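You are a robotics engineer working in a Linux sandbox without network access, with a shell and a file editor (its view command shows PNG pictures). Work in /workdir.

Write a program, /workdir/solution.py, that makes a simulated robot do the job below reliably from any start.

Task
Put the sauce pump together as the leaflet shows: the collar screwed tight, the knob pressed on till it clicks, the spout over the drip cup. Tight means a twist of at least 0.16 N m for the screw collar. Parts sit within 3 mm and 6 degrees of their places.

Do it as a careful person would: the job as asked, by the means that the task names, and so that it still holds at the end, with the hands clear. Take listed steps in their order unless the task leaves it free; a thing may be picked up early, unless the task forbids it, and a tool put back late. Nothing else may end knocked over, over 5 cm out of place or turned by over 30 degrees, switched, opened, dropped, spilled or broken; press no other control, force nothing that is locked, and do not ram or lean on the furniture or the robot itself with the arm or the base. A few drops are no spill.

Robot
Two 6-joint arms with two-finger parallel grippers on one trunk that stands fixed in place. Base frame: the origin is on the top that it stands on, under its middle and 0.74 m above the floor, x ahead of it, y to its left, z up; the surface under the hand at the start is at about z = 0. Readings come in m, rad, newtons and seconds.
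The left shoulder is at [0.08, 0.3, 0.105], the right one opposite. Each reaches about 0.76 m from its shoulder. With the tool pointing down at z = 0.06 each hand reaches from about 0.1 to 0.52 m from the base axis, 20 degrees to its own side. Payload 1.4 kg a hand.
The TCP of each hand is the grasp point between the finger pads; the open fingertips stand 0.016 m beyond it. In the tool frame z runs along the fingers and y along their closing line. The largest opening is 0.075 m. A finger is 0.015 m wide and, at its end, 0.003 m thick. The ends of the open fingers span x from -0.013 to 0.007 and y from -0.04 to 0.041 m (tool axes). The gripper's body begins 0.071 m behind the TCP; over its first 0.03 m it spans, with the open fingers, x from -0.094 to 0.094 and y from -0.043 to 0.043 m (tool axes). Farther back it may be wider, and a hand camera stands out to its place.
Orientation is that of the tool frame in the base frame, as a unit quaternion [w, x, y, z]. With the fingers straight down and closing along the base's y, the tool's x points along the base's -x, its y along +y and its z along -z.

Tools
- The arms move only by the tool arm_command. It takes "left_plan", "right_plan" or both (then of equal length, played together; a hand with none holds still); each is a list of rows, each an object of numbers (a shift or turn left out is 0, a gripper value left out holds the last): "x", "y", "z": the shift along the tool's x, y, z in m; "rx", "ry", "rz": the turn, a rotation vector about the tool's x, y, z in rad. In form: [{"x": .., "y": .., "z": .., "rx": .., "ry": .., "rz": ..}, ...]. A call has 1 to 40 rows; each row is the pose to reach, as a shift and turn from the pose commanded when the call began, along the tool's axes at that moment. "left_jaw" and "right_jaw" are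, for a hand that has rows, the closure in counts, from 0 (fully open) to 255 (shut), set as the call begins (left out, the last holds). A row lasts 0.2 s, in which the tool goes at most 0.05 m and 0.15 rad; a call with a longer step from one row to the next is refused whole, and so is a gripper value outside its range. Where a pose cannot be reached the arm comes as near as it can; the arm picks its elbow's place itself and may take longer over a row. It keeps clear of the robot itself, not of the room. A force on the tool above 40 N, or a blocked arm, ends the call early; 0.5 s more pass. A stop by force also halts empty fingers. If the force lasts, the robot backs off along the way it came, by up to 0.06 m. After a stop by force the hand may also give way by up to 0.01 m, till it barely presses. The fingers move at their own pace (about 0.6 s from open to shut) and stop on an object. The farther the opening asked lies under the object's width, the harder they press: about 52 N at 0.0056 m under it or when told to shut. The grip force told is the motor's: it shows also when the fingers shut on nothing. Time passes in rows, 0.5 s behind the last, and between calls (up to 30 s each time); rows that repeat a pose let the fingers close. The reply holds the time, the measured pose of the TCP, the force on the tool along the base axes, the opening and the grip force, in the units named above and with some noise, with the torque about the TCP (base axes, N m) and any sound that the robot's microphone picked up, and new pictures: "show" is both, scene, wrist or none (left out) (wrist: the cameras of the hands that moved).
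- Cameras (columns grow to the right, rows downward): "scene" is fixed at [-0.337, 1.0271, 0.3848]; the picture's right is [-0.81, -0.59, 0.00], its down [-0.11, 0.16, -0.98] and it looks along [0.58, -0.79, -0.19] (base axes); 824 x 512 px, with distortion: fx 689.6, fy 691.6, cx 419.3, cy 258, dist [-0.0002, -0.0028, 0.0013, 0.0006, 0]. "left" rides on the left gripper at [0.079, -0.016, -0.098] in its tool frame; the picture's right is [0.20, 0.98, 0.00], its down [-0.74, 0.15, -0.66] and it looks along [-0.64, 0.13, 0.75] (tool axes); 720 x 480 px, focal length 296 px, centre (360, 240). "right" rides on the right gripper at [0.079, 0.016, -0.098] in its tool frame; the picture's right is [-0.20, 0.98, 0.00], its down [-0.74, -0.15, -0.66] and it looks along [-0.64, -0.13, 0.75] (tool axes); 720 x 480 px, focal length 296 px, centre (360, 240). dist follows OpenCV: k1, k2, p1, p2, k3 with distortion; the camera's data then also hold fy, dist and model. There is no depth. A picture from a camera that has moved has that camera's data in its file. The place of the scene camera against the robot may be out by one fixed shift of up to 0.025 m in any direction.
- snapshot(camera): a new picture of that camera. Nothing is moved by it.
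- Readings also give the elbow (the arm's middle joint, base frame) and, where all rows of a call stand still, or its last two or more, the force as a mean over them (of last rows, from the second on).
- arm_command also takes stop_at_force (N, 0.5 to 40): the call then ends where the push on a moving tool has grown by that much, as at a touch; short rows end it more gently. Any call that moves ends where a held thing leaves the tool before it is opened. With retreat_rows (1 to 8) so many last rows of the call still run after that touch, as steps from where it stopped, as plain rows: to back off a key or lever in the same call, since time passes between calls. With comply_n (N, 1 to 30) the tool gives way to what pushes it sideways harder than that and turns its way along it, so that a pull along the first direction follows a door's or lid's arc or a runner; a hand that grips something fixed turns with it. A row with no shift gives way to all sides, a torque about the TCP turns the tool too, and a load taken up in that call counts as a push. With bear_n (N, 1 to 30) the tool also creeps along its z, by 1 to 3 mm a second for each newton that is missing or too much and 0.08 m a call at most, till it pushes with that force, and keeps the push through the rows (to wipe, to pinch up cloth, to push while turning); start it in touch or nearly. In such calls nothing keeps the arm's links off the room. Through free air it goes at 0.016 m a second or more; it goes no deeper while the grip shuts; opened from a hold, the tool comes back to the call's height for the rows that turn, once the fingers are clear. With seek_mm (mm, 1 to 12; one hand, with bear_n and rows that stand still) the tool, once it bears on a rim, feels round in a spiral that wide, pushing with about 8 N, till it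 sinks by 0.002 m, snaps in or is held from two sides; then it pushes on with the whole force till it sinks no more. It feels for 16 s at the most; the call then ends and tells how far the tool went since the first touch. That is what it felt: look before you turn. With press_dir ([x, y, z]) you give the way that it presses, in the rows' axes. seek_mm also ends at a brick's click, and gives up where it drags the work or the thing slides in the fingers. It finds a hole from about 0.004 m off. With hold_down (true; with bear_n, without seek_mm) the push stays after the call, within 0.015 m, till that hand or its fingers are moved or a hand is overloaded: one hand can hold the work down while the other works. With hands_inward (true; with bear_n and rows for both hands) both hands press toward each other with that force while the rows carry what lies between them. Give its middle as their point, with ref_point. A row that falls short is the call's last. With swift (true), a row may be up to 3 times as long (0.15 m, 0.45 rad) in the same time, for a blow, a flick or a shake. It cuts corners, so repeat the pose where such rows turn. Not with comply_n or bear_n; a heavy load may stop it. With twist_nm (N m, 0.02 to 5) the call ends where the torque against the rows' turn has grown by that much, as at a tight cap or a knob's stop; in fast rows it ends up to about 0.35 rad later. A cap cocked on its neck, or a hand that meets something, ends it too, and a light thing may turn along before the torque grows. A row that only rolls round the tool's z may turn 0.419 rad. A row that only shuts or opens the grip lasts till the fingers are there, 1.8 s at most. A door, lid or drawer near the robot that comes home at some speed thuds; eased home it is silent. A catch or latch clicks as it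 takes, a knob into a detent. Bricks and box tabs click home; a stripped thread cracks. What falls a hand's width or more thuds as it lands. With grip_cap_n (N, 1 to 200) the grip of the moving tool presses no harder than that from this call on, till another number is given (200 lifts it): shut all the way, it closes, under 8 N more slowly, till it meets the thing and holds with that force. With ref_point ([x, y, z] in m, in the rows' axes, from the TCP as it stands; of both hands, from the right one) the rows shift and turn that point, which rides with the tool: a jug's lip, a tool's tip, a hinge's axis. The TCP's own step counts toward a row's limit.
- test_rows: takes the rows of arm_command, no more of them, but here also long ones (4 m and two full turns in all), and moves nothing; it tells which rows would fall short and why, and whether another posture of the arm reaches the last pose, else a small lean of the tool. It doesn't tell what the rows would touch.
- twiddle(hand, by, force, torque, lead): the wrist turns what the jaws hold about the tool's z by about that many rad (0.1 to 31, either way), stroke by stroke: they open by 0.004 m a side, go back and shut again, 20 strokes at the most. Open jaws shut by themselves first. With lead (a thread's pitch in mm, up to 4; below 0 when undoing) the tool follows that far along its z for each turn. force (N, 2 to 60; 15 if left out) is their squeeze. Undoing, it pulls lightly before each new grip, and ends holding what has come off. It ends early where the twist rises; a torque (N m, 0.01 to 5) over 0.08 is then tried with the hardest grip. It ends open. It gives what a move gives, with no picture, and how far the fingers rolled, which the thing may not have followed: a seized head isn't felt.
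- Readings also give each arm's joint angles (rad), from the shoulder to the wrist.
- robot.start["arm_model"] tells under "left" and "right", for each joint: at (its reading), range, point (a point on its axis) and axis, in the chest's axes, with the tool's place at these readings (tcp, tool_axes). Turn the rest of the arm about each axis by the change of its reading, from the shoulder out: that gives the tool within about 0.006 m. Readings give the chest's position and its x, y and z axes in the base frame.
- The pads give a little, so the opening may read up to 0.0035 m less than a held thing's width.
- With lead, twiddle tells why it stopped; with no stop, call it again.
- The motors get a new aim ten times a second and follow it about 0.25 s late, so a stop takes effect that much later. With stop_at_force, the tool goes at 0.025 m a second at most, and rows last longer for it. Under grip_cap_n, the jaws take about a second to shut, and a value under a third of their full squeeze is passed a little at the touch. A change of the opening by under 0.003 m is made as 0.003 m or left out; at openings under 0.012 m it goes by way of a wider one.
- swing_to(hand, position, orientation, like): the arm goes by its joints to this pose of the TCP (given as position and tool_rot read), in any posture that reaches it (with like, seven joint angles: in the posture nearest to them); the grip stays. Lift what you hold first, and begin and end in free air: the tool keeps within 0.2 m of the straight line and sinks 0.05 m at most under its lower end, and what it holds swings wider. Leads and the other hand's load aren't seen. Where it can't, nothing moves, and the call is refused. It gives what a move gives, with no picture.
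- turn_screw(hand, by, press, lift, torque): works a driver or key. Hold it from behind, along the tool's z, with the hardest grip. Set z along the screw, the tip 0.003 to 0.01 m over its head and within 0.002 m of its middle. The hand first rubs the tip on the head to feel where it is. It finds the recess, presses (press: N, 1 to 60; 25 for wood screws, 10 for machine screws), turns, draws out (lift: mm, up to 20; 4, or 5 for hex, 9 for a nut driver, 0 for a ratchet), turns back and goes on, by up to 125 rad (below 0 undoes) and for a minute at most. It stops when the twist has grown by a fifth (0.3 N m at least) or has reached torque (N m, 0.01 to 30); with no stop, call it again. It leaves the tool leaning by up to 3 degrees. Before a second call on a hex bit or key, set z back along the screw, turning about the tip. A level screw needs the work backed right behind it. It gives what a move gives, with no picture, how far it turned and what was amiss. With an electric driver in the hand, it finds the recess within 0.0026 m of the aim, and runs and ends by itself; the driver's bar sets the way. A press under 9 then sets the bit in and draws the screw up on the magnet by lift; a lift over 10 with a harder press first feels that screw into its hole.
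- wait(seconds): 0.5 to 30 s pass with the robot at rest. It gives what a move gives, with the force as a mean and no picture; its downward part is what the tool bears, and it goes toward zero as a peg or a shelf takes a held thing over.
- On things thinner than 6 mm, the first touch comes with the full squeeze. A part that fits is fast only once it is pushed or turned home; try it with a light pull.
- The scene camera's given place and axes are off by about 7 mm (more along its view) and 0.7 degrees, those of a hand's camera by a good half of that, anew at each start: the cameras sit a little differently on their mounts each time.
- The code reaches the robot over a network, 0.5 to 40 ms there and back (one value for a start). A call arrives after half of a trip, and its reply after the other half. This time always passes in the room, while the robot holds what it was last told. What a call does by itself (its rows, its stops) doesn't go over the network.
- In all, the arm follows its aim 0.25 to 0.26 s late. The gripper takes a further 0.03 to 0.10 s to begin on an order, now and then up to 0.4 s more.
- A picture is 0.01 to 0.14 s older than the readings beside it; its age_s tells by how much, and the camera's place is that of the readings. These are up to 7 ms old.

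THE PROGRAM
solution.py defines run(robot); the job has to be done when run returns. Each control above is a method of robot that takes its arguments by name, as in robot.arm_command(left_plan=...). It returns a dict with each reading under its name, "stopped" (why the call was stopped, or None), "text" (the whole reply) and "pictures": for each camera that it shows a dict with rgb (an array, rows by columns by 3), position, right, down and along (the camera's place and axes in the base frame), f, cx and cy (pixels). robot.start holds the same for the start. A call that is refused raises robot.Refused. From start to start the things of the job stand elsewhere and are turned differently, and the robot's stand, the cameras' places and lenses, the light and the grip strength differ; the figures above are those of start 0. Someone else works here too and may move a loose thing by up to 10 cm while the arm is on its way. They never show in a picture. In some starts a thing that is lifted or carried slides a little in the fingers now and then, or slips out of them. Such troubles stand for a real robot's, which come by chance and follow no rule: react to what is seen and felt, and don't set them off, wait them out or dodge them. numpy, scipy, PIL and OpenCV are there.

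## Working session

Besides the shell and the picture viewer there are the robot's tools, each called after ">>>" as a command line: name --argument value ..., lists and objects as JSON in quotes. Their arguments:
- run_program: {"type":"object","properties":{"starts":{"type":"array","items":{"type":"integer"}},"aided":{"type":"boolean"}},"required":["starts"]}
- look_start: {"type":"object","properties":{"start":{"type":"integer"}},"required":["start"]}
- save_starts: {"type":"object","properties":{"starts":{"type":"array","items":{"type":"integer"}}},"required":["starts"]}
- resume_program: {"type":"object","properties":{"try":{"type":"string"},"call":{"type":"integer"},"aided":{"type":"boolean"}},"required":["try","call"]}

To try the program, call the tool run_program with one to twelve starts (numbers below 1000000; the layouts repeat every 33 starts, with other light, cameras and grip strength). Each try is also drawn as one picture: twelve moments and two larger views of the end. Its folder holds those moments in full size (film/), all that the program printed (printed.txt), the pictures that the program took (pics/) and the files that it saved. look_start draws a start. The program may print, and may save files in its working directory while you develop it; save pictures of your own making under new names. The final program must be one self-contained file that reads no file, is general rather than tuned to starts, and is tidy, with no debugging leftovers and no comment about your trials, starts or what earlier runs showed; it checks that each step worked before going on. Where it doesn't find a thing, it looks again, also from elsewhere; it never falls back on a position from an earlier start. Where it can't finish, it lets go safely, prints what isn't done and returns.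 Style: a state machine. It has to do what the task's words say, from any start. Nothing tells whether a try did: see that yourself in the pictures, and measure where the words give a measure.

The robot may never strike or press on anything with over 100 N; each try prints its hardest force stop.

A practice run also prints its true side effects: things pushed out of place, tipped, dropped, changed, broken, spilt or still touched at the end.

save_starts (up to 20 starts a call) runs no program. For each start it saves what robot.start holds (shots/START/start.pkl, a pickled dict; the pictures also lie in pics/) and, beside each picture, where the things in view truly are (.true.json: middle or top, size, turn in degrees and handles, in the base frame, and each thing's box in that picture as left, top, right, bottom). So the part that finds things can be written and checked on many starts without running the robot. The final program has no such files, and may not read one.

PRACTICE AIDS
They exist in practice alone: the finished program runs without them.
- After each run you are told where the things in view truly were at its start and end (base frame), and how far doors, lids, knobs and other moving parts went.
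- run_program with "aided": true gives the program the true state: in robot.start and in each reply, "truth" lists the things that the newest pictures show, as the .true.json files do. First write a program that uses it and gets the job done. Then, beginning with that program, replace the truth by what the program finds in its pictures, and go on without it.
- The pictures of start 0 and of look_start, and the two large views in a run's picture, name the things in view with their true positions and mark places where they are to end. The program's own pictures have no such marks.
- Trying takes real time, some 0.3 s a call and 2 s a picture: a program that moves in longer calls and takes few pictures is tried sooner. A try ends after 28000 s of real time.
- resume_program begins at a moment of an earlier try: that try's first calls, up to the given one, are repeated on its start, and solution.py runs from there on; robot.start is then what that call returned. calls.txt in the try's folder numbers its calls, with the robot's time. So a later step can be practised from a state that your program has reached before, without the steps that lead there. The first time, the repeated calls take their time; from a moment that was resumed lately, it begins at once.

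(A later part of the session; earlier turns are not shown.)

```bash
cd /workdir/dev; ls; wc -l src/*; cat src/j_hands*
```

```text
__pycache__
ba0.py
base0.py
cal10.pkl
cal2.py
cal_008_start0.pkl
cal_008_start10.pkl
cal_008_start3.pkl
cams10.pkl
devrun.py
dims.py
ed.py
expl.py
fba.pkl
fba.py
fing.py
fit2_a.pkl
fit2_b.pkl
hand0.py
hand1.py
hooks.py
hooks_bak.py
kin0.py
kin1.py
lag.py
lag2.py
lag3.py
lag4.py
layouts.pkl
loc.pkl
loc.py
logs.py
mba.py
mba1.pkl
mba2.pkl
mba2.py
mba3.pkl
mba3.py
mba4.pkl
mba4.py
mk.py
old_sol.py
pics.py
refit.py
rep.py
replay.py
rough.pkl
rough.py
seg.sh
selfc.py
selfx.py
show.py
smoke.py
sol.py
src
src_019
src_019b
src_020
src_022
src_023
src_024
src_025
src_026
src_028
surv.py
sx.pkl
sxfit.pkl
sxfit2.pkl
t1.py
t2.py
t_bias.py
t_cal.py
t_coil.py
t_col.py
t_cover.py
t_cover2.py
t_ends.py
t_err.py
t_fall.py
t_fit.py
t_fit2.py
t_flip.py
t_gate.py
t_grip.py
t_helix.py
t_hold.py
t_key.py
t_mc.py
t_mc2.py
t_meet.py
t_meet2.py
t_meet3.py
t_plan.py
t_rival.py
t_route.py
t_s2.py
t_s3.py
t_search.py
t_seat.py
t_self.py
t_slide.py
t_sp9.py
t_spr.py
t_sx.py
t_sx2.py
t_sx3.py
t_sx4.py
t_sx5.py
t_sx6.py
t_trace.py
t_true.py
t_turn.py
t_turn2.py
t_v.py
t_w63.py
t_w63b.py
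t_why.py
t_why2.py
t_why3.py
th10.pkl
touch.py
x.py
x2.py
   172 src/a_geometry.py
   118 src/b_shape.py
   244 src/c_models.py
   124 src/d_picture.py
   450 src/e_belief.py
   325 src/f_search.py
   148 src/g_driver.py
   201 src/h_room.py
   382 src/i_planner.py
   277 src/j_hands.py
   472 src/k_job.py
  2913 total
# ---------------------------------------------------------------------------
# Hands: travelling, looking, and bringing the tool to a pose by eye.
# ---------------------------------------------------------------------------

BACK_OFF = np.array([6, 7, 9, 12, 8, 12]) * 1e-3
NO_WRENCH = np.zeros(6)
EMPTY = 3 * MM
WARINESS = 0.62
LOOKOUTS = [(bearing, *ring, roll) for bearing in range(-90, 91, 12) for roll in (-90, -45, 0, 45, 90)
            for ring in ((0.22, 0.225, 18), (0.25, 0.27, 28), (0.31, 0.23, 23), (0.36, 0.26, 32), (0.43, 0.24, 35))]
PARKS = [(bearing, *ring) for bearing in range(-30, 91, 10) for ring in ((0.2, 0.26, 27), (0.27, 0.28, 31))]


def push(force, point):
    """The wrench of a force that acts at a point."""
    return np.r_[force, np.cross(point, force)]


class Hands:
    def __init__(self, robot):
        self.belief = Belief(robot.start)
        self.driver, self.room = Driver(robot, self.belief), Room(self.belief)
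        self.picture, self.wariness = None, WARINESS
        self.lenses = {arm: Picture(robot.start["pictures"][side], arm) for side, arm in self.belief.arms.items()}

    def clear(self, arm, postures, opening, least):
        """Which postures are in easy reach and at some distance from everything."""
        fine = arm.ease(postures) > 0.03
        fine[fine] = self.room.clearances(arm, postures[fine], opening, self.belief.held(arm)).min(0) > least
        return fine

    def travel(self, arm, goal, opening=None, back_off=None):
        """Go to a posture by a clear way, if need be by way of a small step back from it."""
        if arm.room(goal) < 0:
            raise NoWay("out of reach")
        ending = [] if back_off is None else [goal]
        routes = self.room.routes(arm, goal + back_off if ending else goal, max(arm.opening, opening or 0))
        for route in itertools.islice(routes, 6):
            if self.driver.allows(arm, route + ending):
                self.driver.follow(arm, route + ending, pause=bool(ending), opening=opening)
                return
        raise NoWay("no clear way")

    def slide(self, arm, tool, wrench=None, speed=0.03, **options):
        """Bring the tool straight to a pose."""
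        count = int(np.linalg.norm(step_between(arm.world(), tool) * [1, 1, 1, 0.1, 0.1, 0.1]) / 0.008) + 1
        self.driver.follow(arm, arm.joints_for(between(arm.world(), tool, count)), speed / 0.21, wrench, **options)

    def rise(self, arm):
        """Leave a place about which nothing is known, upward and leaning outward as the height needs."""
        tool = arm.world()
        across = about(EZ, outward(arm, tool[:3, 3]))[:, 1]
        tools = [pose(tool[:3, 3] + up * EZ, turn(-lean * DEG * across) @ tool[:3, :3])
                 for up, lean in ((0.025, 3), (0.05, 9), (0.085, 17), (0.12, 25))]
        self.driver.follow(arm, arm.joints_for(np.array(tools)))
        self.driver.pin(arm)

    def shift(self, arm, way, speed=0.05, lean=0.0, **options):
        """Shift the tool straight along a way, as far as the arm can follow. It may lean outward for that."""
        start, postures = arm.world(), []
        across, least = about(EZ, outward(arm, start[:3, 3]))[:, 1], min(0.01, arm.room(arm.joints()) - 0.003)
        for part in np.arange(1, 13) / 12:
            q = arm.joints_for(pose(start[:3, 3] + part * way, about(across, -np.linspace(0, part * lean, 9)) @ start[:3, :3]))
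            if not (arm.room(q) > least).any():
                break
            postures.append(q[np.argmax(arm.room(q) > least)])
        if postures:
            self.driver.follow(arm, postures, speed / 0.21, **options)

    def back_out(self, arm):
        """Draw the open fingers back along themselves or else, if the robot will not, upward."""
        try:
            self.shift(arm, -STANDOFF * arm.world()[:3, 2], lean=20 * DEG)
        except Stopped:
            self.shift(arm, STANDOFF * EZ, lean=20 * DEG)
        self.driver.pin(arm)

    def open(self, arm, width, opening):
        """Open the fingers round a part of some width, without wedging them."""
        self.driver.stay(arm, 3, opening=opening)
        if arm.opening < opening - 4 * MM:
            self.driver.stay(arm, 3)
        if arm.opening < opening - 4 * MM:
            self.driver.stay(arm, 3, opening=max(arm.opening - 4 * MM, width + 3 * MM))

    def make_way(self, arm, tool):
        """Park the other arm where it is well clear of this one's work at some pose."""
        other, q = self.belief.other(arm), arm.joints_for(tool)
        if arm.room(q) < 0:
            raise NoWay("out of reach")
        ends = [self.room.raised(arm, end)[::4] for end in (arm.joints(), q)]
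        centres, radii = self.room.balls(arm, np.concatenate([*ends, np.linspace(ends[0][-1], ends[1][-1], 6)]), WIDEST)
        parks = np.array([other.joints()] + [ring_posture(other, *park) for park in PARKS])
        parks = parks[np.r_[True, self.clear(other, parks[1:], other.opening, MARGIN)]]
        gaps = np.array([apart(centres, padded(radii), *self.room.balls(other, q[None], other.opening), 9 * MM).min()
                         for q in parks])
        merits = np.minimum(gaps, 0.12) - 0.01 * np.abs(parks - parks[0]).max(1) + 0.015 * (np.arange(len(parks)) == 0)
        if merits.argmax():
            self.travel(other, parks[merits.argmax()])

    def park(self, arm):
        """Draw a hand back to a place near its own foot that is well clear of all things."""
        parks = np.array([ring_posture(arm, *park) for park in PARKS])
        parks = parks[self.clear(arm, parks, arm.opening, MARGIN)]
        places = np.array([middle_of(body) for body in self.belief.known() if body.name != "leaflet"]).reshape(-1, 3)
        gaps = np.linalg.norm(arm.tool_at(parks)[:, None, :3, 3] - places, axis=2).min(1, initial=0.25)
        for k in np.argsort(0.02 * np.abs(parks - arm.joints()).max(1) - gaps)[:5]:
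            with contextlib.suppress(NoWay):
                return self.travel(arm, parks[k])

    def sights(self, arm, postures, points):
        """How much of some points the camera would see from each posture."""
        lens, local = self.lenses[arm], moved(inverse(arm.camera_at(postures)), points)
        pixels = lens.project(local)
        columns, rows = np.moveaxis(np.clip(pixels, 0, lens.size - 1).astype(int), -1, 0)
        return ((local[..., 2] > 0.05) & lens.inside(pixels, 15) & (lens.hand[rows, columns] == 0)).mean(1)

    def look(self, arm, *wanted):
        """Take a picture and learn from the things near by; the wanted ones may have moved. Tells how all fit."""
        load, fits = self.belief.held(arm), {}
        if load is not None and arm.opening < EMPTY:
            raise Trouble("it has slipped out of the fingers")
        self.picture, eye = self.driver.picture(arm), arm.camera_at(arm.joints())[:3, 3]
        if load is None and arm.opening > WIDEST - MM:
            self.belief.observe_fingers(self.picture)
        for body in sorted(self.belief.known(), key=lambda each: (each is not load, -each.shape.reach)):
            if body is load:
                self.belief.loosen(body, carried(body.pose, IN_FINGERS / 100))
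                fits[body] = self.belief.fit(self.picture, body)
            elif body in wanted and not body.fast:
                leeway = resting_doubt(body.world(), 6, 6) if body.carrier is None else spread([2, 2, 4], 3)
                fits[body] = self.belief.fit(self.picture, body, leeway)
            elif body.name != "leaflet" and np.linalg.norm(middle_of(body) - eye) < 0.33:
                fits[body] = self.belief.fit(self.picture, body)
        self.last = " ".join(f"{b.name[:3]}{f.quality:.2f}/{f.count:.0f}" for b, f in fits.items() if f.count)  # dbg
        return fits

    def missing(self):
        """The loose things that have twice not been where they were thought to be."""
        return [body for body in self.belief.known() if body.misses >= 2 and body.root() is body and not isinstance(body.carrier, Arm)]

    def watch(self, arm, body):
        """Look, and make sure that a thing, its loose neighbours and the load are where they are thought to be."""
        root, load = body.root(), self.belief.held(arm)
        fits = self.look(arm, body)
        if body.fallen and body.carrier is None and body.name in ("collar", "knob"):
            if self.belief.prefer(self.picture, body, [pose(2 * body.shape.middle, about(EX, np.pi))]):
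                raise Trouble("it lies the other way round")
        for each in dict.fromkeys((body, load)):
            if each and each.kind.mark and not isinstance(each.carrier, Body) and fits[each].count >= 12:
                if (fits[each].good or each is load or not each.kind.period) and self.belief.find_turn(self.picture, each):
                    fits[each] = self.belief.fit(self.picture, each)
                    self.last += f" turn {fits[each].quality:.2f}/{fits[each].count:.0f} {yaw_of(each.world()) / DEG:.0f} v{each.turn_votes.max():.0f}"  # dbg
        own = [fit for each, fit in fits.items() if each.root() is root]
        if root is not load and not any(fit.good for fit in own):
            if sum(fit.count for fit in own) < 15 + 60 * (root.name == "base"):
                raise NoWay(f"the {body.name} is out of sight from there")
            root.misses = 2
        if self.missing():
            raise Trouble(f"the {self.missing()[0].name} is not where it was")
        if load is not None and self.wariness > 0:
            _, own, best = rival_pose(self.picture, load)
            self.last += f" hold {own:.2f}/{best:.2f}"  # dbg
            if own < self.wariness * best:
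                print("   ", self.last)  # dbg
                raise Trouble("it seems to have slid in the fingers")

    def examine(self, arm):
        """Find how the load lies in the fingers, from pictures whose backgrounds differ and so drop out."""
        load, pictures = self.belief.held(arm), []
        postures = np.array([ring_posture(arm, *lookout) for lookout in LOOKOUTS if lookout[-1] == 0])
        postures = postures[self.clear(arm, postures, arm.opening, 0.035)]
        for q in sorted(postures, key=lambda each: np.abs(each - arm.joints()).sum()):
            if len(pictures) < 3 and all(abs(q[0] - arm.offsets[0] - each.reading[0]) > 0.3 for each in pictures):
                with contextlib.suppress(NoWay):
                    self.travel(arm, q)
                    pictures.append(self.driver.picture(arm))
        if pictures:
            pictures[-1].rgb = np.median([each.rgb for each in pictures], axis=0).astype(np.uint8)
            place, own, best = rival_pose(pictures[-1], load)
            print(f"   examined {own:.2f}/{best:.2f}", step_between(np.eye(4), place @ inverse(load.pose)) / np.repeat([MM, DEG], 3))  # dbg
            if best > 1.15 * own + 0.03:
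                load.pose = place
                self.belief.loosen(load, carried(place, IN_FINGERS / 9))
            else:
                self.wariness -= 0.25

    def look_round(self, place, reach, count, *wanted):
        """Look from several sides at what lies round a place; gives the fits after each picture."""
        points = np.array([place + reach * np.array([*way, 0]) for way in itertools.product((-0.7, 0, 0.7), repeat=2)])
        options, been = [], []
        for arm in self.belief.arms.values():
            if self.belief.held(arm) is None:
                postures = np.array([ring_posture(arm, *lookout) for lookout in LOOKOUTS])
                postures = postures[self.clear(arm, postures, arm.opening, MARGIN)]
                eyes = arm.camera_at(postures)[:, :3, 3]
                merits = self.sights(arm, postures, points) / np.linalg.norm(eyes - place, axis=1)
                options += zip(merits, itertools.repeat(arm), postures, eyes)
        for merit, arm, q, eye in sorted(options, key=lambda option: -option[0])[:150]:
            if len(been) < count and merit > 0 and all(np.linalg.norm(eye - other) > 0.07 for other in been):
                with contextlib.suppress(NoWay):
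                    self.travel(arm, q)
                    been.append(eye)
                    yield self.look(arm, *wanted)

    def look_down(self, arm, point):
        """Look at a point from straight above. Tells whether the hand can get there."""
        heading = outward(arm, point)
        rotations = np.array([tool_rotation(heading + aside * DEG, tilt * DEG) @ about(EX, lean * DEG) @ about(EZ, roll * DEG)
                              for aside, tilt, lean, roll in itertools.product(
                                  (-20, 0, 20), (5, 15, 25), (-30, -15, 0, 15, 30), (-110, -90, -70, 70, 90, 110))])
        postures = np.concatenate([arm.joints_for(pose((*point[:2], z) - rotations @ arm.mount[:3, 3], rotations))
                                   for z in (0.25, 0.28, 0.31)])
        postures = postures[self.clear(arm, postures, arm.opening, 0.015)]
        postures = postures[self.sights(arm, postures, point + 0.02 * np.r_[np.eye(3), -np.eye(3)]) == 1]
        for q in sorted(postures, key=lambda each: np.abs(each - arm.joints()).sum())[:6]:
            with contextlib.suppress(NoWay):
                self.travel(arm, q)
                self.look(arm)
                return True
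        return False

    def colours_in(self, barrel):
        """The share of each colour in the barrel's mouth, looked into from above by either hand."""
        for arm in sorted(self.belief.arms.values(), key=lambda each: each is not self.picture.arm):
            if self.look_down(arm, barrel.world()[:3, 3]):
                mouth = self.picture.cover(arm.camera_at(arm.joints()), [(MOUTH, barrel.world())]) > 0
                return {colour: (self.picture.colours[mouth] == k).mean() for k, colour in enumerate(COLOURS)}
        return None

    @staticmethod
    def back_off(arm, tool, way):
        """A small step of each joint, against the way it turns when the tool goes on from a pose."""
        change = arm.joints_for(shifted(tool, 0.01 * way)) - arm.joints_for(tool)
        return -np.where(np.abs(change) > 1e-3, np.sign(change), 1) * BACK_OFF

    def come_near(self, arm, tool, way, opening, body, above=0.0):
        """Go to a safe posture near a tool pose, with the hand over some height and a thing in sight."""
        goal, width = arm.joints_for(tool), opening or arm.opening
        postures = np.r_[self.room.raised(arm, goal),
                         arm.joints_for(np.array([shifted(tool, -back * way) for back in (0.015, 0.03, 0.05, 0.08)]))]
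        postures = postures[self.clear(arm, postures, width, 8 * MM)]
        if not len(postures):
            raise NoWay("no room to come near")
        gaps = self.room.clearances(arm, postures, width, self.belief.held(arm)).min(0)
        tools = arm.tool_at(postures)
        costs = (np.linalg.norm(tools[:, :3, 3] - tool[:3, 3], axis=1) + 0.1 * np.abs(postures - goal).max(1)
                 + 12 * (MARGIN - gaps).clip(0) + 3 * (above - tools[:, 2, 3]).clip(0)
                 - 0.2 * self.sights(arm, postures, moved(body.world(), body.kind.core)))
        for k in np.argsort(costs)[:4]:
            with contextlib.suppress(NoWay):
                return self.travel(arm, postures[k], opening, self.back_off(arm, tool, way))
        raise NoWay("no clear way")

    def align(self, arm, goal, way, body, tolerance):
        """Bring the tool to goal(), which may change with each look at a thing, ready to go on along a way.

        Each joint arrives turning as it will go on, so that its friction is the same each time.
        """
        back_off = self.back_off(arm, goal(), way)
        for attempt in range(7):
            q = arm.joints_for(goal())
            if np.abs(q - arm.joints()).max() > 0.08:
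                self.travel(arm, q, back_off=back_off)
            else:
                self.driver.follow(arm, [q + back_off, q], pause=True)
            self.watch(arm, body)
            point = body.pose[:3, 3] if body.carrier is arm else np.zeros(3)
            miss = moved(arm.world(), point[None])[0] - moved(goal(), point[None])[0]
            aside, askew = np.linalg.norm(np.cross(miss, way)), np.linalg.norm(step_between(arm.world(), goal())[3:])
            print(f"   align {miss / MM} {askew / DEG:.1f}", self.last)  # dbg
            if max(aside / tolerance, askew / (1.2 * DEG)) < 1 + attempt / 4:
                return
            if attempt > 1 and aside > 6 * MM:
                raise Trouble("the hand does not get there")
```

```bash
cd /workdir/dev; cat src/k_job*
```

```text
# ---------------------------------------------------------------------------
# The job: a state machine. Each state is a method that returns the next one.
# ---------------------------------------------------------------------------

SURVEYS = [
    [(0, 0.25, 0.27, 28, 0), (-25, 0.25, 0.27, 28, 0), (-50, 0.25, 0.27, 28, 0), (-74, 0.24, 0.27, 28, 0),
     (-80, 0.3, 0.23, 22, -105), (-72, 0.22, 0.225, 18, -80), (-50, 0.22, 0.225, 18, -55),
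     (-45, 0.28, 0.23, 22, 70), (-35, 0.33, 0.25, 30, 35, 12), (-28, 0.22, 0.225, 18, -85),
     (0, 0.22, 0.225, 18, -110), (-3, 0.28, 0.23, 22, -78), (-3, 0.22, 0.225, 18, -45)],
    [(18, 0.22, 0.225, 18, -80), (40, 0.22, 0.225, 18, -80), (65, 0.22, 0.225, 18, -80), (70, 0.23, 0.27, 28, 0),
     (45, 0.23, 0.27, 28, 0), (20, 0.25, 0.27, 28, 0), (-12, 0.3, 0.25, 28, -25), (-38, 0.3, 0.25, 28, -30),
     (-62, 0.3, 0.25, 28, -25), (-85, 0.27, 0.25, 28, -50), (-65, 0.28, 0.225, 20, 50), (-20, 0.25, 0.225, 20, 95),
     (5, 0.26, 0.225, 20, 60)],
]
FEELERS = [(0, 0, 0), (0, 0, 0), (1, 0, 0), (-1, 0, 0), (0, 1, 2), (0, -1, -2), (2, 0, -2), (-2, 0, 2)]
STEEPEST = {"collar": 25 * DEG, "knob": 33 * DEG}
ON_THE_RIM = [pose(np.array([x, y, 5]) * MM) for x, y in ((0, 6), (0, -6), (4, 0), (-4, 0))]
HIDDEN = ("ball", "spring")
TIGHT = 0.26
MOST_TURNS = 4.5
TRIES = 14


class Job:
    def __init__(self, robot):
        self.hands = Hands(robot)
        self.belief, self.driver, self.room = self.hands.belief, self.hands.driver, self.hands.room
        self.bodies, self.planner = self.belief.bodies, Planner(self.belief, self.room)
        self.steps, self.faults, self.surveys, self.pictures = list(STEPS), [], 0, []
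        self.plan = self.goal = self.free_force = None
        self.start_step()

    step = property(lambda self: self.steps[0])
    part = property(lambda self: self.bodies[self.step.name])
    arm = property(lambda self: self.plan.arm)

    def start_step(self):
        self.tries, self.misfits, self.fastenings, self.failed_plans = 0, 0, 0, []
        self.placed, self.twists, self.turned = False, [0.1], 0.0

    def run(self):
        rescues = {self.approach: self.back_away, self.grasp: self.back_away, self.lift: self.take_up,
                   self.carry: self.take_up, self.insert: self.take_up, self.take_up: self.take_up,
                   self.screw: self.release, self.regrip: self.release, self.press: self.release,
                   self.release: self.release, self.check: self.back_away, self.back_away: self.back_away,
                   self.inspect: self.finish, self.give_up: self.finish, self.finish: None}
        state = self.begin
        while state is not None:
            print(f"{self.driver.reply['clock']:.0f} #{self.driver.robot.n} {state.__name__}")  # dbg
            try:
                state = state()
            except (Trouble, np.linalg.LinAlgError) as trouble:
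                print(f"Trouble in '{state.__name__}'" + (f" with the {self.step.name}" if self.steps else ""), trouble, sep=": ")
                if str(trouble) == IN_THE_WAY and self.plan is not None:
                    with contextlib.suppress(Trouble):
                        self.hands.make_way(self.arm, self.arm.world())
                state = rescues.get(state, self.survey)
                self.tries += 3 if state == self.survey else 1
                if self.tries >= TRIES and state not in (None, self.finish):
                    state = self.give_up

    # Finding things

    def begin(self):
        for arm in self.belief.arms.values():
            self.hands.rise(arm)
        return self.survey

    def survey(self):
        """Look over the table, and find in the pictures what is not yet found."""
        for arm in self.belief.arms.values():
            for bearing, *entry in SURVEYS[self.surveys % len(SURVEYS)] if self.belief.held(arm) is None else ():
                q = ring_posture(arm, bearing + self.surveys // len(SURVEYS) * 7 % 22, *entry)
                if self.hands.clear(arm, q[None], arm.opening, 0.015)[0]:
                    with contextlib.suppress(NoWay):
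                        self.hands.travel(arm, q)
                        self.hands.look(arm)
                        self.pictures.append(self.hands.picture)
        if not self.surveys:
            self.belief.calibrate(self.pictures)
        self.surveys, self.pictures = self.surveys + 1, self.pictures[-40:]
        for body in self.hands.missing():
            self.belief.forget(body)
        search, base = Search(self.belief, self.pictures), self.bodies["base"]
        for body in self.bodies.values():
            if body.pose is None:
                search.find(body, *((base.world()[:2, 3], 0.55) if base.known() else (np.zeros(2), 1.0)))
        self.room.open_up()
        print("  missing", [body.name for body in self.bodies.values() if not body.known()])  # dbg
        return self.survey if self.surveys == 1 and len(self.belief.known()) < len(self.bodies) else self.resume

    def find_again(self):
        """Look for a thing that seems to have left its place, first round that place."""
        body, self.pictures, seen = self.hands.missing()[0], [], []
        place, trusted = middle_of(body) * [1, 1, 0], body.doubts() < 2
        before = [body.world()] * (body.name == "base")
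        body.doubted.append(body.ends())
        for fits in self.hands.look_round(place + 0.02 * EZ, 0.12, 6, body):
            self.pictures.append(self.hands.picture)
            seen.append(fits[body].good or sum(fit.good for each, fit in fits.items() if each.root() is body) > 1)
            if trusted and seen == [True, True]:
                return self.resume
        body.pose = None
        search = Search(self.belief, self.pictures)
        for body.fallen in (True,) if body.fallen else (False, True):
            if search.find(body, place[:2], 0.2 if body.fallen else 0.16, before):
                print("  found", body.name, (middle_of(body) - place) / MM, middle_of(body) / MM, body.world()[:3, 2])  # dbg
                self.room.open_up()
                return self.resume
        return self.survey

    def resume(self):
        if self.hands.missing():
            return self.find_again
        if not (self.part.known() and self.bodies["base"].known()):
            self.part.fallen = self.bodies["base"].known()
            raise Trouble("it is not found" if self.bodies["base"].known() else "the base is not found")
        return self.carry if isinstance(self.part.carrier, Arm) else self.choose

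    # Taking a part

    def choose(self):
        """Pick the hand and the grip for the next part."""
        plans = (self.planner.fastenings if self.placed else self.planner.plans)(self.step, self.failed_plans)
        self.pictures, self.misfits, self.hands.wariness = [], 0, WARINESS
        if not plans:
            self.part.misses = 2
            raise Trouble("no hand can bring it in")
        plans.sort(key=lambda plan: plan.cost)
        self.plan = next((plan for plan in plans if not self.failed_plans
                          or not self.driver.forbids(plan.arm, self.part.world() @ plan.twin @ plan.grip)), plans[0])
        print(f"  {self.step.name} {self.arm.side} cost {self.plan.cost:.1f} tilt {np.arccos(-self.grip()[2, 2]) / DEG:.0f} relay {self.plan.relay is not None}")  # dbg
        return self.approach

    def grip(self):
        return self.part.world() @ self.plan.twin @ self.plan.grip

    def standoff(self):
        return self.grip() @ pose(-STANDOFF * EZ)

    def lifted(self, tool):
        return shifted(tool, (self.step.rest if self.placed else self.planner.rise(self.step, self.part.world())) * EZ)

    def approach(self):
        """Look at the part from close by, then bring the open fingers before it."""
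        arm, part, planned = self.arm, self.part, self.grip()
        self.hands.make_way(arm, self.standoff())
        top = moved(part.world(), np.concatenate(part.shape.hulls))[:, 2].max()
        self.hands.come_near(arm, self.standoff(), self.grip()[:3, 2], self.plan.opening, part, top + 0.035)
        self.hands.watch(arm, part)
        if np.linalg.norm(step_between(planned, self.grip())[3:]) > 9 * DEG:
            raise Trouble("it is turned otherwise than it seemed")
        self.hands.align(arm, self.standoff, self.grip()[:3, 2], part, 1.3 * MM)
        if not self.driver.allows(arm, arm.joints_for(np.array([self.grip(), self.lifted(self.grip())]))):
            raise Trouble("the robot would not take it in this way")
        return self.grasp

    def grasp(self):
        """Bring the fingers round the part and shut them."""
        arm, part = self.arm, self.part
        self.hands.slide(arm, self.grip(), speed=0.05)
        for _ in range(3):
            self.hands.look(arm)
            miss = step_between(arm.world(), self.grip())
            print("   at grip", miss[:3] / MM, miss[3:] / DEG, self.hands.last)  # dbg
            if np.abs(miss[:3]).max() < 1.5 * MM:
                break
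            self.hands.slide(arm, self.grip())
        self.driver.stay(arm, 3, opening=0.0, grip_cap_n=self.step.squeeze)
        print(f"   opening {arm.opening / MM:.1f} of {self.plan.width / MM:.1f}", self.driver.reply[f"{arm.side}_grasp_force"])  # dbg
        if not -5 * MM < arm.opening - self.plan.width < 2.5 * MM:
            part.misses = 2
            raise Trouble("the fingers did not shut on it")
        self.belief.hand_over(part, arm)
        self.belief.centre(part, (self.plan.twin @ self.plan.grip)[:3, 3])
        if self.placed:
            self.goal = Goal(self.bodies[self.step.carrier], self.step.seat, self.plan.twin)
            return self.fastening()
        self.goal = None
        return self.lift

    def lift(self):
        self.hands.slide(self.arm, self.lifted(self.arm.world()), speed=0.05)
        self.hands.watch(self.arm, self.part)
        print("   held", step_between(inverse(self.plan.twin @ self.plan.grip), self.part.pose) / np.repeat([MM, DEG], 3), self.hands.last)  # dbg
        return self.carry

    # Putting it in

    def tool_for(self, height):
        return self.goal.place(height) @ inverse(self.part.pose)

    def hover(self):
        return self.tool_for(self.goal.gates[0] + HOVER)

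    def height(self):
        return self.goal.height(self.part)

    def carry(self):
        """Bring the part over its seat or, if that does not work from this grip, over a place to put it down."""
        arm, part = self.arm, self.part
        for put_down in (False, True):
            if put_down or self.misfits == 2:
                self.plan.relay = self.planner.spot(self.step, self.plan)
            goals = self.planner.goals(self.step, self.plan)
            for self.goal in (goals[2 * self.misfits:] + goals)[:4]:
                with contextlib.suppress(NoWay):
                    self.hands.make_way(arm, self.hover())
                    self.hands.come_near(arm, self.hover(), -EZ, None, self.goal.carrier or part)
                    self.hands.watch(arm, self.goal.carrier or part)
                    return self.insert
        self.goal = None
        raise Trouble("no way to its place")

    def lower(self, height, speed, straight=False):
        """Move the part to some height. Tells how hard it then bears on something."""
        arm = self.arm
        tool = shifted(arm.world(), (height - self.height()) * EZ) if straight else self.tool_for(height)
        try:
            self.hands.slide(arm, tool, NO_WRENCH, speed, stop_at_force=15)
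        except Stopped as stop:
            print("   ", stop)  # dbg
            return np.inf
        place, home = self.part.world(), self.goal.place(self.height())
        print(f"   to {height / MM:.1f}: {self.height() / MM:.1f}", (place - home)[:2, 3] / MM, turn_vector(place[:3, :3] @ home[:3, :3].T) / DEG, f"{self.driver.force(arm)[2] - self.free_force:.1f} N")  # dbg
        return np.inf if np.linalg.norm((place - home)[:2, 3]) > 4.5 * MM else self.driver.force(arm)[2] - self.free_force

    def sink(self, height, speed):
        """Lower the part in short steps until it is under some height or is borne. Tells whether it is far enough."""
        lowest, stalls = self.goal.floor - (15 * MM if self.goal.bears else MM), 0
        while self.height() > height and stalls < 2:
            before = self.height()
            force = self.lower(max(before - 4 * MM, lowest), speed, straight=True)
            stalls = 2 if force > 11 else (stalls + 1 + (force > 4.5)) * (before - self.height() < 1.2 * MM)
        depth = self.goal.gates[-1] - self.goal.floor
        if 2 * MM < depth < 5 * MM and height < self.goal.gates[-1]:
            aside = np.linalg.norm((self.part.world() - self.goal.place(self.height()))[:2, 3])
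            return self.height() < self.goal.gates[-1] - 1.6 * MM and aside < (4.5 if self.step.gates[0] > 0.02 else 3) * MM
        return self.height() < max(height, self.goal.floor + np.clip(depth / 2.5, 2.8 * MM, 6 * MM))

    def descend(self):
        """Bring the part slowly through each narrow opening under it. Tells whether it has come all the way."""
        arm, goal = self.arm, self.goal
        for gate in goal.gates[goal.gates < self.height()]:
            if gate == goal.gates[0]:
                self.hands.align(arm, self.hover, -EZ, self.part, 0.6 * MM)
                self.free_force = self.driver.force(arm)[2]
            elif self.lower(gate + 6 * MM, 0.015) > 11:
                return False
            else:
                self.hands.look(arm)
                self.lower(gate + 4 * MM, 0.008)
            self.lower(max(gate + 1.5 * MM, goal.floor), 0.005, straight=True)
            if not self.sink(max(gate - 2 * MM, goal.floor + MM), 0.003):
                return False
            self.hands.look(arm)
            print(f"   seen {self.height() / MM:.1f}", self.hands.last)  # dbg
            if gate == goal.gates[0] and gate > goal.floor + 14 * MM and not self.sink(gate - 8 * MM, 0.006):
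                return False
        if self.height() > goal.floor + 8 * MM and self.lower(goal.floor + 4 * MM, 0.012) > 11:
            return False
        return self.sink(goal.floor + (-12 * MM if goal.bears else MM), 0.005)

    def insert(self):
        """Lower the part until it is borne or may be let go. Where it bears too early, try a little aside."""
        arm, goal, self.driver.heard = self.arm, self.goal, ""
        sight = about(EZ, np.arctan2(*(self.part.world() - arm.camera_at(arm.joints()))[1::-1, 3]))
        for along, across, askew in FEELERS:
            goal.aside, goal.askew = sight @ [along, across, 0] * 0.9 * MM, askew * DEG
            if self.descend() or goal.carrier is None:
                self.placed = self.plan.relay is None and self.step.rest > 0
                upright_enough = self.placed and arm.world()[2, 2] < -np.cos(STEEPEST[self.step.name])
                return self.fastening() if upright_enough else self.release
            self.lower(goal.gates[goal.gates > self.height() - 8 * MM].min(initial=goal.gates[0]) + 9 * MM, 0.02, True)
            self.jolted()
            self.hands.wariness = min(self.hands.wariness + 0.08, 0.86) if self.hands.wariness >= WARINESS else self.hands.wariness
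        self.misfits += 1
        raise Trouble("it does not go in")

    def fastening(self):
        return self.screw if self.step.name == "collar" else self.press

    def bear(self, tool, force, speed):
        """Go to a tool pose at whatever height the part allows, and push the part down with some force."""
        arm = self.arm
        self.hands.slide(arm, shifted(tool, (arm.world() - tool)[2, 3] * EZ), push(-force * EZ, self.part.world()[:3, 3]), speed)

    def screw(self):
        """One stroke clockwise, in short turns after each of which the twist is read."""
        arm, part = self.arm, self.part
        end, other_end = self.planner.sweep(arm, part, self.plan.opening)
        start, axis, angle, wound = arm.world(), part.world(), 0.0, 0.0
        while not self.part.fast and angle > end:
            idle = min(np.percentile(self.twists, 30), 0.2)
            short = min(3 * DEG if self.twists[-1] > idle + 0.07 else 10 * DEG, angle - end)
            angle, self.turned = angle - short, self.turned + short
            self.bear(spun(start, axis, angle), 5, 0.08)
            self.twists.append(self.driver.twist(arm))
            wound += short * (self.twists[-1] > idle + 0.15)
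            self.part.fast = min(self.twists[-2:]) > idle + TIGHT or self.twists[-1] > idle + 1.4 * TIGHT or wound > 45 * DEG
        self.bear(arm.world(), 0, 0.05)
        self.hands.look(arm)
        print(f"   {self.turned / DEG:.0f} deg, z {self.height() / MM:.1f}", np.array(self.twists[-int(-angle / (7 * DEG)) - 4:]), self.hands.last)  # dbg
        if self.part.fast and self.height() > 3.5 * MM:
            self.part.fast = False
            for angle in np.arange(angle, other_end, 20 * DEG):
                self.bear(spun(start, axis, angle), 3, 0.08)
            raise Trouble("it has jammed on its thread")
        idling = self.turned > 2 * 2 * np.pi and self.height() > self.step.rest - 1.5 * MM
        if idling or self.turned > MOST_TURNS * 2 * np.pi:
            self.turned = 0.0
            raise Trouble("its thread does not take")
        return self.release if self.part.fast else self.regrip

    def regrip(self):
        """Let go of the collar and turn the hand back round it."""
        arm, part = self.arm, self.part
        self.let_go(upright(0, 0, self.height(), yaw_of(inverse(self.goal.home()) @ part.world())), 1.0)
        back = self.planner.sweep(arm, part, arm.opening)[1]
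        self.driver.follow(arm, arm.joints_for(spun(arm.world(), part.world(), np.linspace(0, back, 12)[1:])), 0.8)
        self.plan.twin = upright(0, 0, 0, back) @ self.plan.twin
        return self.grasp

    def press(self):
        """Push the knob down ever harder until it clicks, then ease off."""
        arm, start, force = self.arm, self.arm.world(), 2
        while not self.clicked() and force < 34:
            before = self.height()
            self.bear(start, force, 0.02)
            place, home = self.part.world(), self.goal.place(self.height())  # dbg
            print(f"   press {force} z {self.height() / MM:.1f}", (place - home)[:2, 3] / MM, turn_vector(place[:3, :3] @ home[:3, :3].T) / DEG, self.driver.force(arm), self.driver.heard)  # dbg
            force += 2 * (before - self.height() < 0.6 * MM)
        for force in np.arange(force - 4, 0, -4):
            self.bear(start, force, 0.02)
        self.hands.slide(arm, shifted(start, -self.step.rest * self.clicked() * EZ), NO_WRENCH, 0.015)
        return self.release

    def clicked(self):
        return any(sound in self.driver.heard for sound in ("snap", "click"))

    def jolted(self):
        """What is put together has been touched, and may have moved."""
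        self.belief.loosen(self.bodies["base"], spread([0.7, 0.7, 0.02], [0.02, 0.02, 0.4]))
        for step in STEPS[:len(STEPS) - len(self.steps)]:
            self.belief.jolted(self.bodies[step.name], step.seat, step.play)

    def let_go(self, over_seat, vagueness=0.0):
        """Open the fingers; the part is then taken to be on its seat, or so far over it."""
        self.hands.slide(self.arm, self.arm.world(), NO_WRENCH)
        self.hands.open(self.arm, self.plan.width, self.plan.opening)
        self.jolted()
        self.belief.put(self.part, self.goal.carrier, self.goal.seat @ over_seat,
                        self.step.play + spread([0, 0, vagueness], 0))

    def release(self):
        self.part.fast = self.part.fast or (self.placed and self.part.name == "knob" and self.clicked())
        if self.part.carrier is self.arm:
            loose = self.placed and not self.part.fast
            self.let_go(pose(self.height() * loose * EZ), 1.0 * loose)
        self.hands.back_out(self.arm)
        return self.check

    # Checking

    def off_seat(self, body, seat):
        """Whether a part that can be seen is farther from its seat than its play explains."""
        miss = np.abs(step_between(seat, body.pose)) * (body.name not in HIDDEN)
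        return (miss > np.r_[[3.5 * MM] * 3, [6 * DEG] * 2, 6 * DEG if body.kind.period else np.inf]).any()

    def seen_on_seat(self):
        """Whether the part shows on its seat; the ball and the spring show only down the barrel."""
        part = self.part
        if part.name in HIDDEN:
            shares = self.hands.colours_in(self.bodies["barrel"])
            print("   peek", shares and {k: round(float(v), 2) for k, v in shares.items()}, self.hands.last)  # dbg
            return shares is None or (shares["red"] > 0.05 if part.name == "ball" else shares["grey"] + shares["pale"] > 0.01)
        seen = self.hands.look(self.arm, part)[part].good
        if part.name == "lid":
            self.belief.prefer(self.hands.picture, part, ON_THE_RIM)
        print("   seated", step_between(self.goal.seat, part.pose) / np.repeat([MM, DEG], 3), self.hands.last, self.driver.heard)  # dbg
        return seen or self.part.fast or any(fits[part].quality > 0.15 and fits[part].count > 30
                                        for fits in self.hands.look_round(middle_of(part), 0.03, 4, part))

    def check(self):
        """See that the part is where it was to go."""
        part, goal = self.part, self.goal
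        if self.plan.relay is not None:
            self.hands.watch(self.arm, part)
            self.tries += 1
            return self.choose if self.tries < TRIES else self.give_up
        if not self.seen_on_seat():
            self.lose()
            raise Trouble("it is not on its seat")
        loose = self.placed and not self.part.fast
        if not self.part.fast and self.off_seat(part, shifted(goal.seat, loose * np.clip(self.height(), 0, self.step.rest) * EZ)):
            self.placed = False
            raise Trouble("it does not sit right")
        self.fastenings += loose
        if not loose or self.fastenings > 2:
            print(f"The {part.name} is on, but it does not get fast." if loose else f"The {part.name} is in place.")
            self.faults += [part.name] * loose
            self.steps.pop(0)
            self.start_step()
        if self.steps and self.step.name == STOP: return None  # dbg
        return self.resume if self.steps else self.inspect

    def inspect(self):
        """A last look at the whole pump."""
        bodies = [self.bodies[step.name] for step in STEPS]
        for body in bodies:
            body.misses = 0
        for _ in self.hands.look_round(middle_of(self.bodies["lid"]), 0.08, 3):
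            print("   ", self.hands.last)  # dbg
        for step, body in zip(STEPS, bodies):
            print("   ", body.name, step_between(step.seat, body.pose) / np.repeat([MM, DEG], 3))  # dbg
            if not body.fast and (body.misses >= 3 or self.off_seat(body, step.seat)):
                print(f"The {body.name} no longer sits right.")
                self.faults.append(body.name)
        return self.finish

    # Getting out of trouble

    def lose(self):
        """The part has fallen, and may lie on its side."""
        self.belief.hand_over(self.part, None)
        self.part.misses, self.part.fallen, self.placed = 2, True, False

    def back_away(self):
        """Take the empty hand away from the part, which is then tried in another way."""
        if self.arm.opening < self.plan.opening - 4 * MM:
            self.hands.open(self.arm, self.plan.width, self.plan.opening)
        self.hands.back_out(self.arm)
        self.failed_plans.append(self.plan)
        return self.resume

    def take_up(self):
        """Lift the part clear and see how it lies in the fingers; if it has left them, look for it."""
        arm = self.arm
        self.driver.stay(arm, 2)
        if arm.opening < EMPTY:
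            self.lose()
            return self.back_away
        over_goal = self.goal is not None and np.linalg.norm((self.part.world() - self.goal.place(0))[:2, 3]) < 0.03
        self.hands.shift(arm, (0.03 + (max(self.goal.gates[0] - self.height(), 0) if over_goal else 0)) * EZ)
        if over_goal:
            self.jolted()
        self.driver.pin(arm)
        self.hands.examine(arm)
        return self.resume

    def give_up(self):
        """Put down what a hand holds, on whatever is under it."""
        if self.steps and isinstance(self.part.carrier, Arm):
            with contextlib.suppress(Trouble):
                down = moved(self.part.world(), np.concatenate(self.part.shape.hulls))[:, 2].min()
                self.hands.shift(self.arm, -down * EZ, 0.02, wrench=NO_WRENCH, stop_at_force=10)
            self.hands.open(self.arm, self.plan.width, self.plan.opening)
            self.belief.hand_over(self.part, None)
            self.hands.back_out(self.arm)
        return self.finish

    def finish(self):
        """Say how far the job has got, and take the hands away."""
        undone = self.faults + [step.name for step in self.steps]
        print("Not done: " + ", ".join(undone) if undone else "The pump is put together.")
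        for arm in self.belief.arms.values():
            self.hands.park(arm)
        return None


def run(robot):
    Job(robot).run()
```

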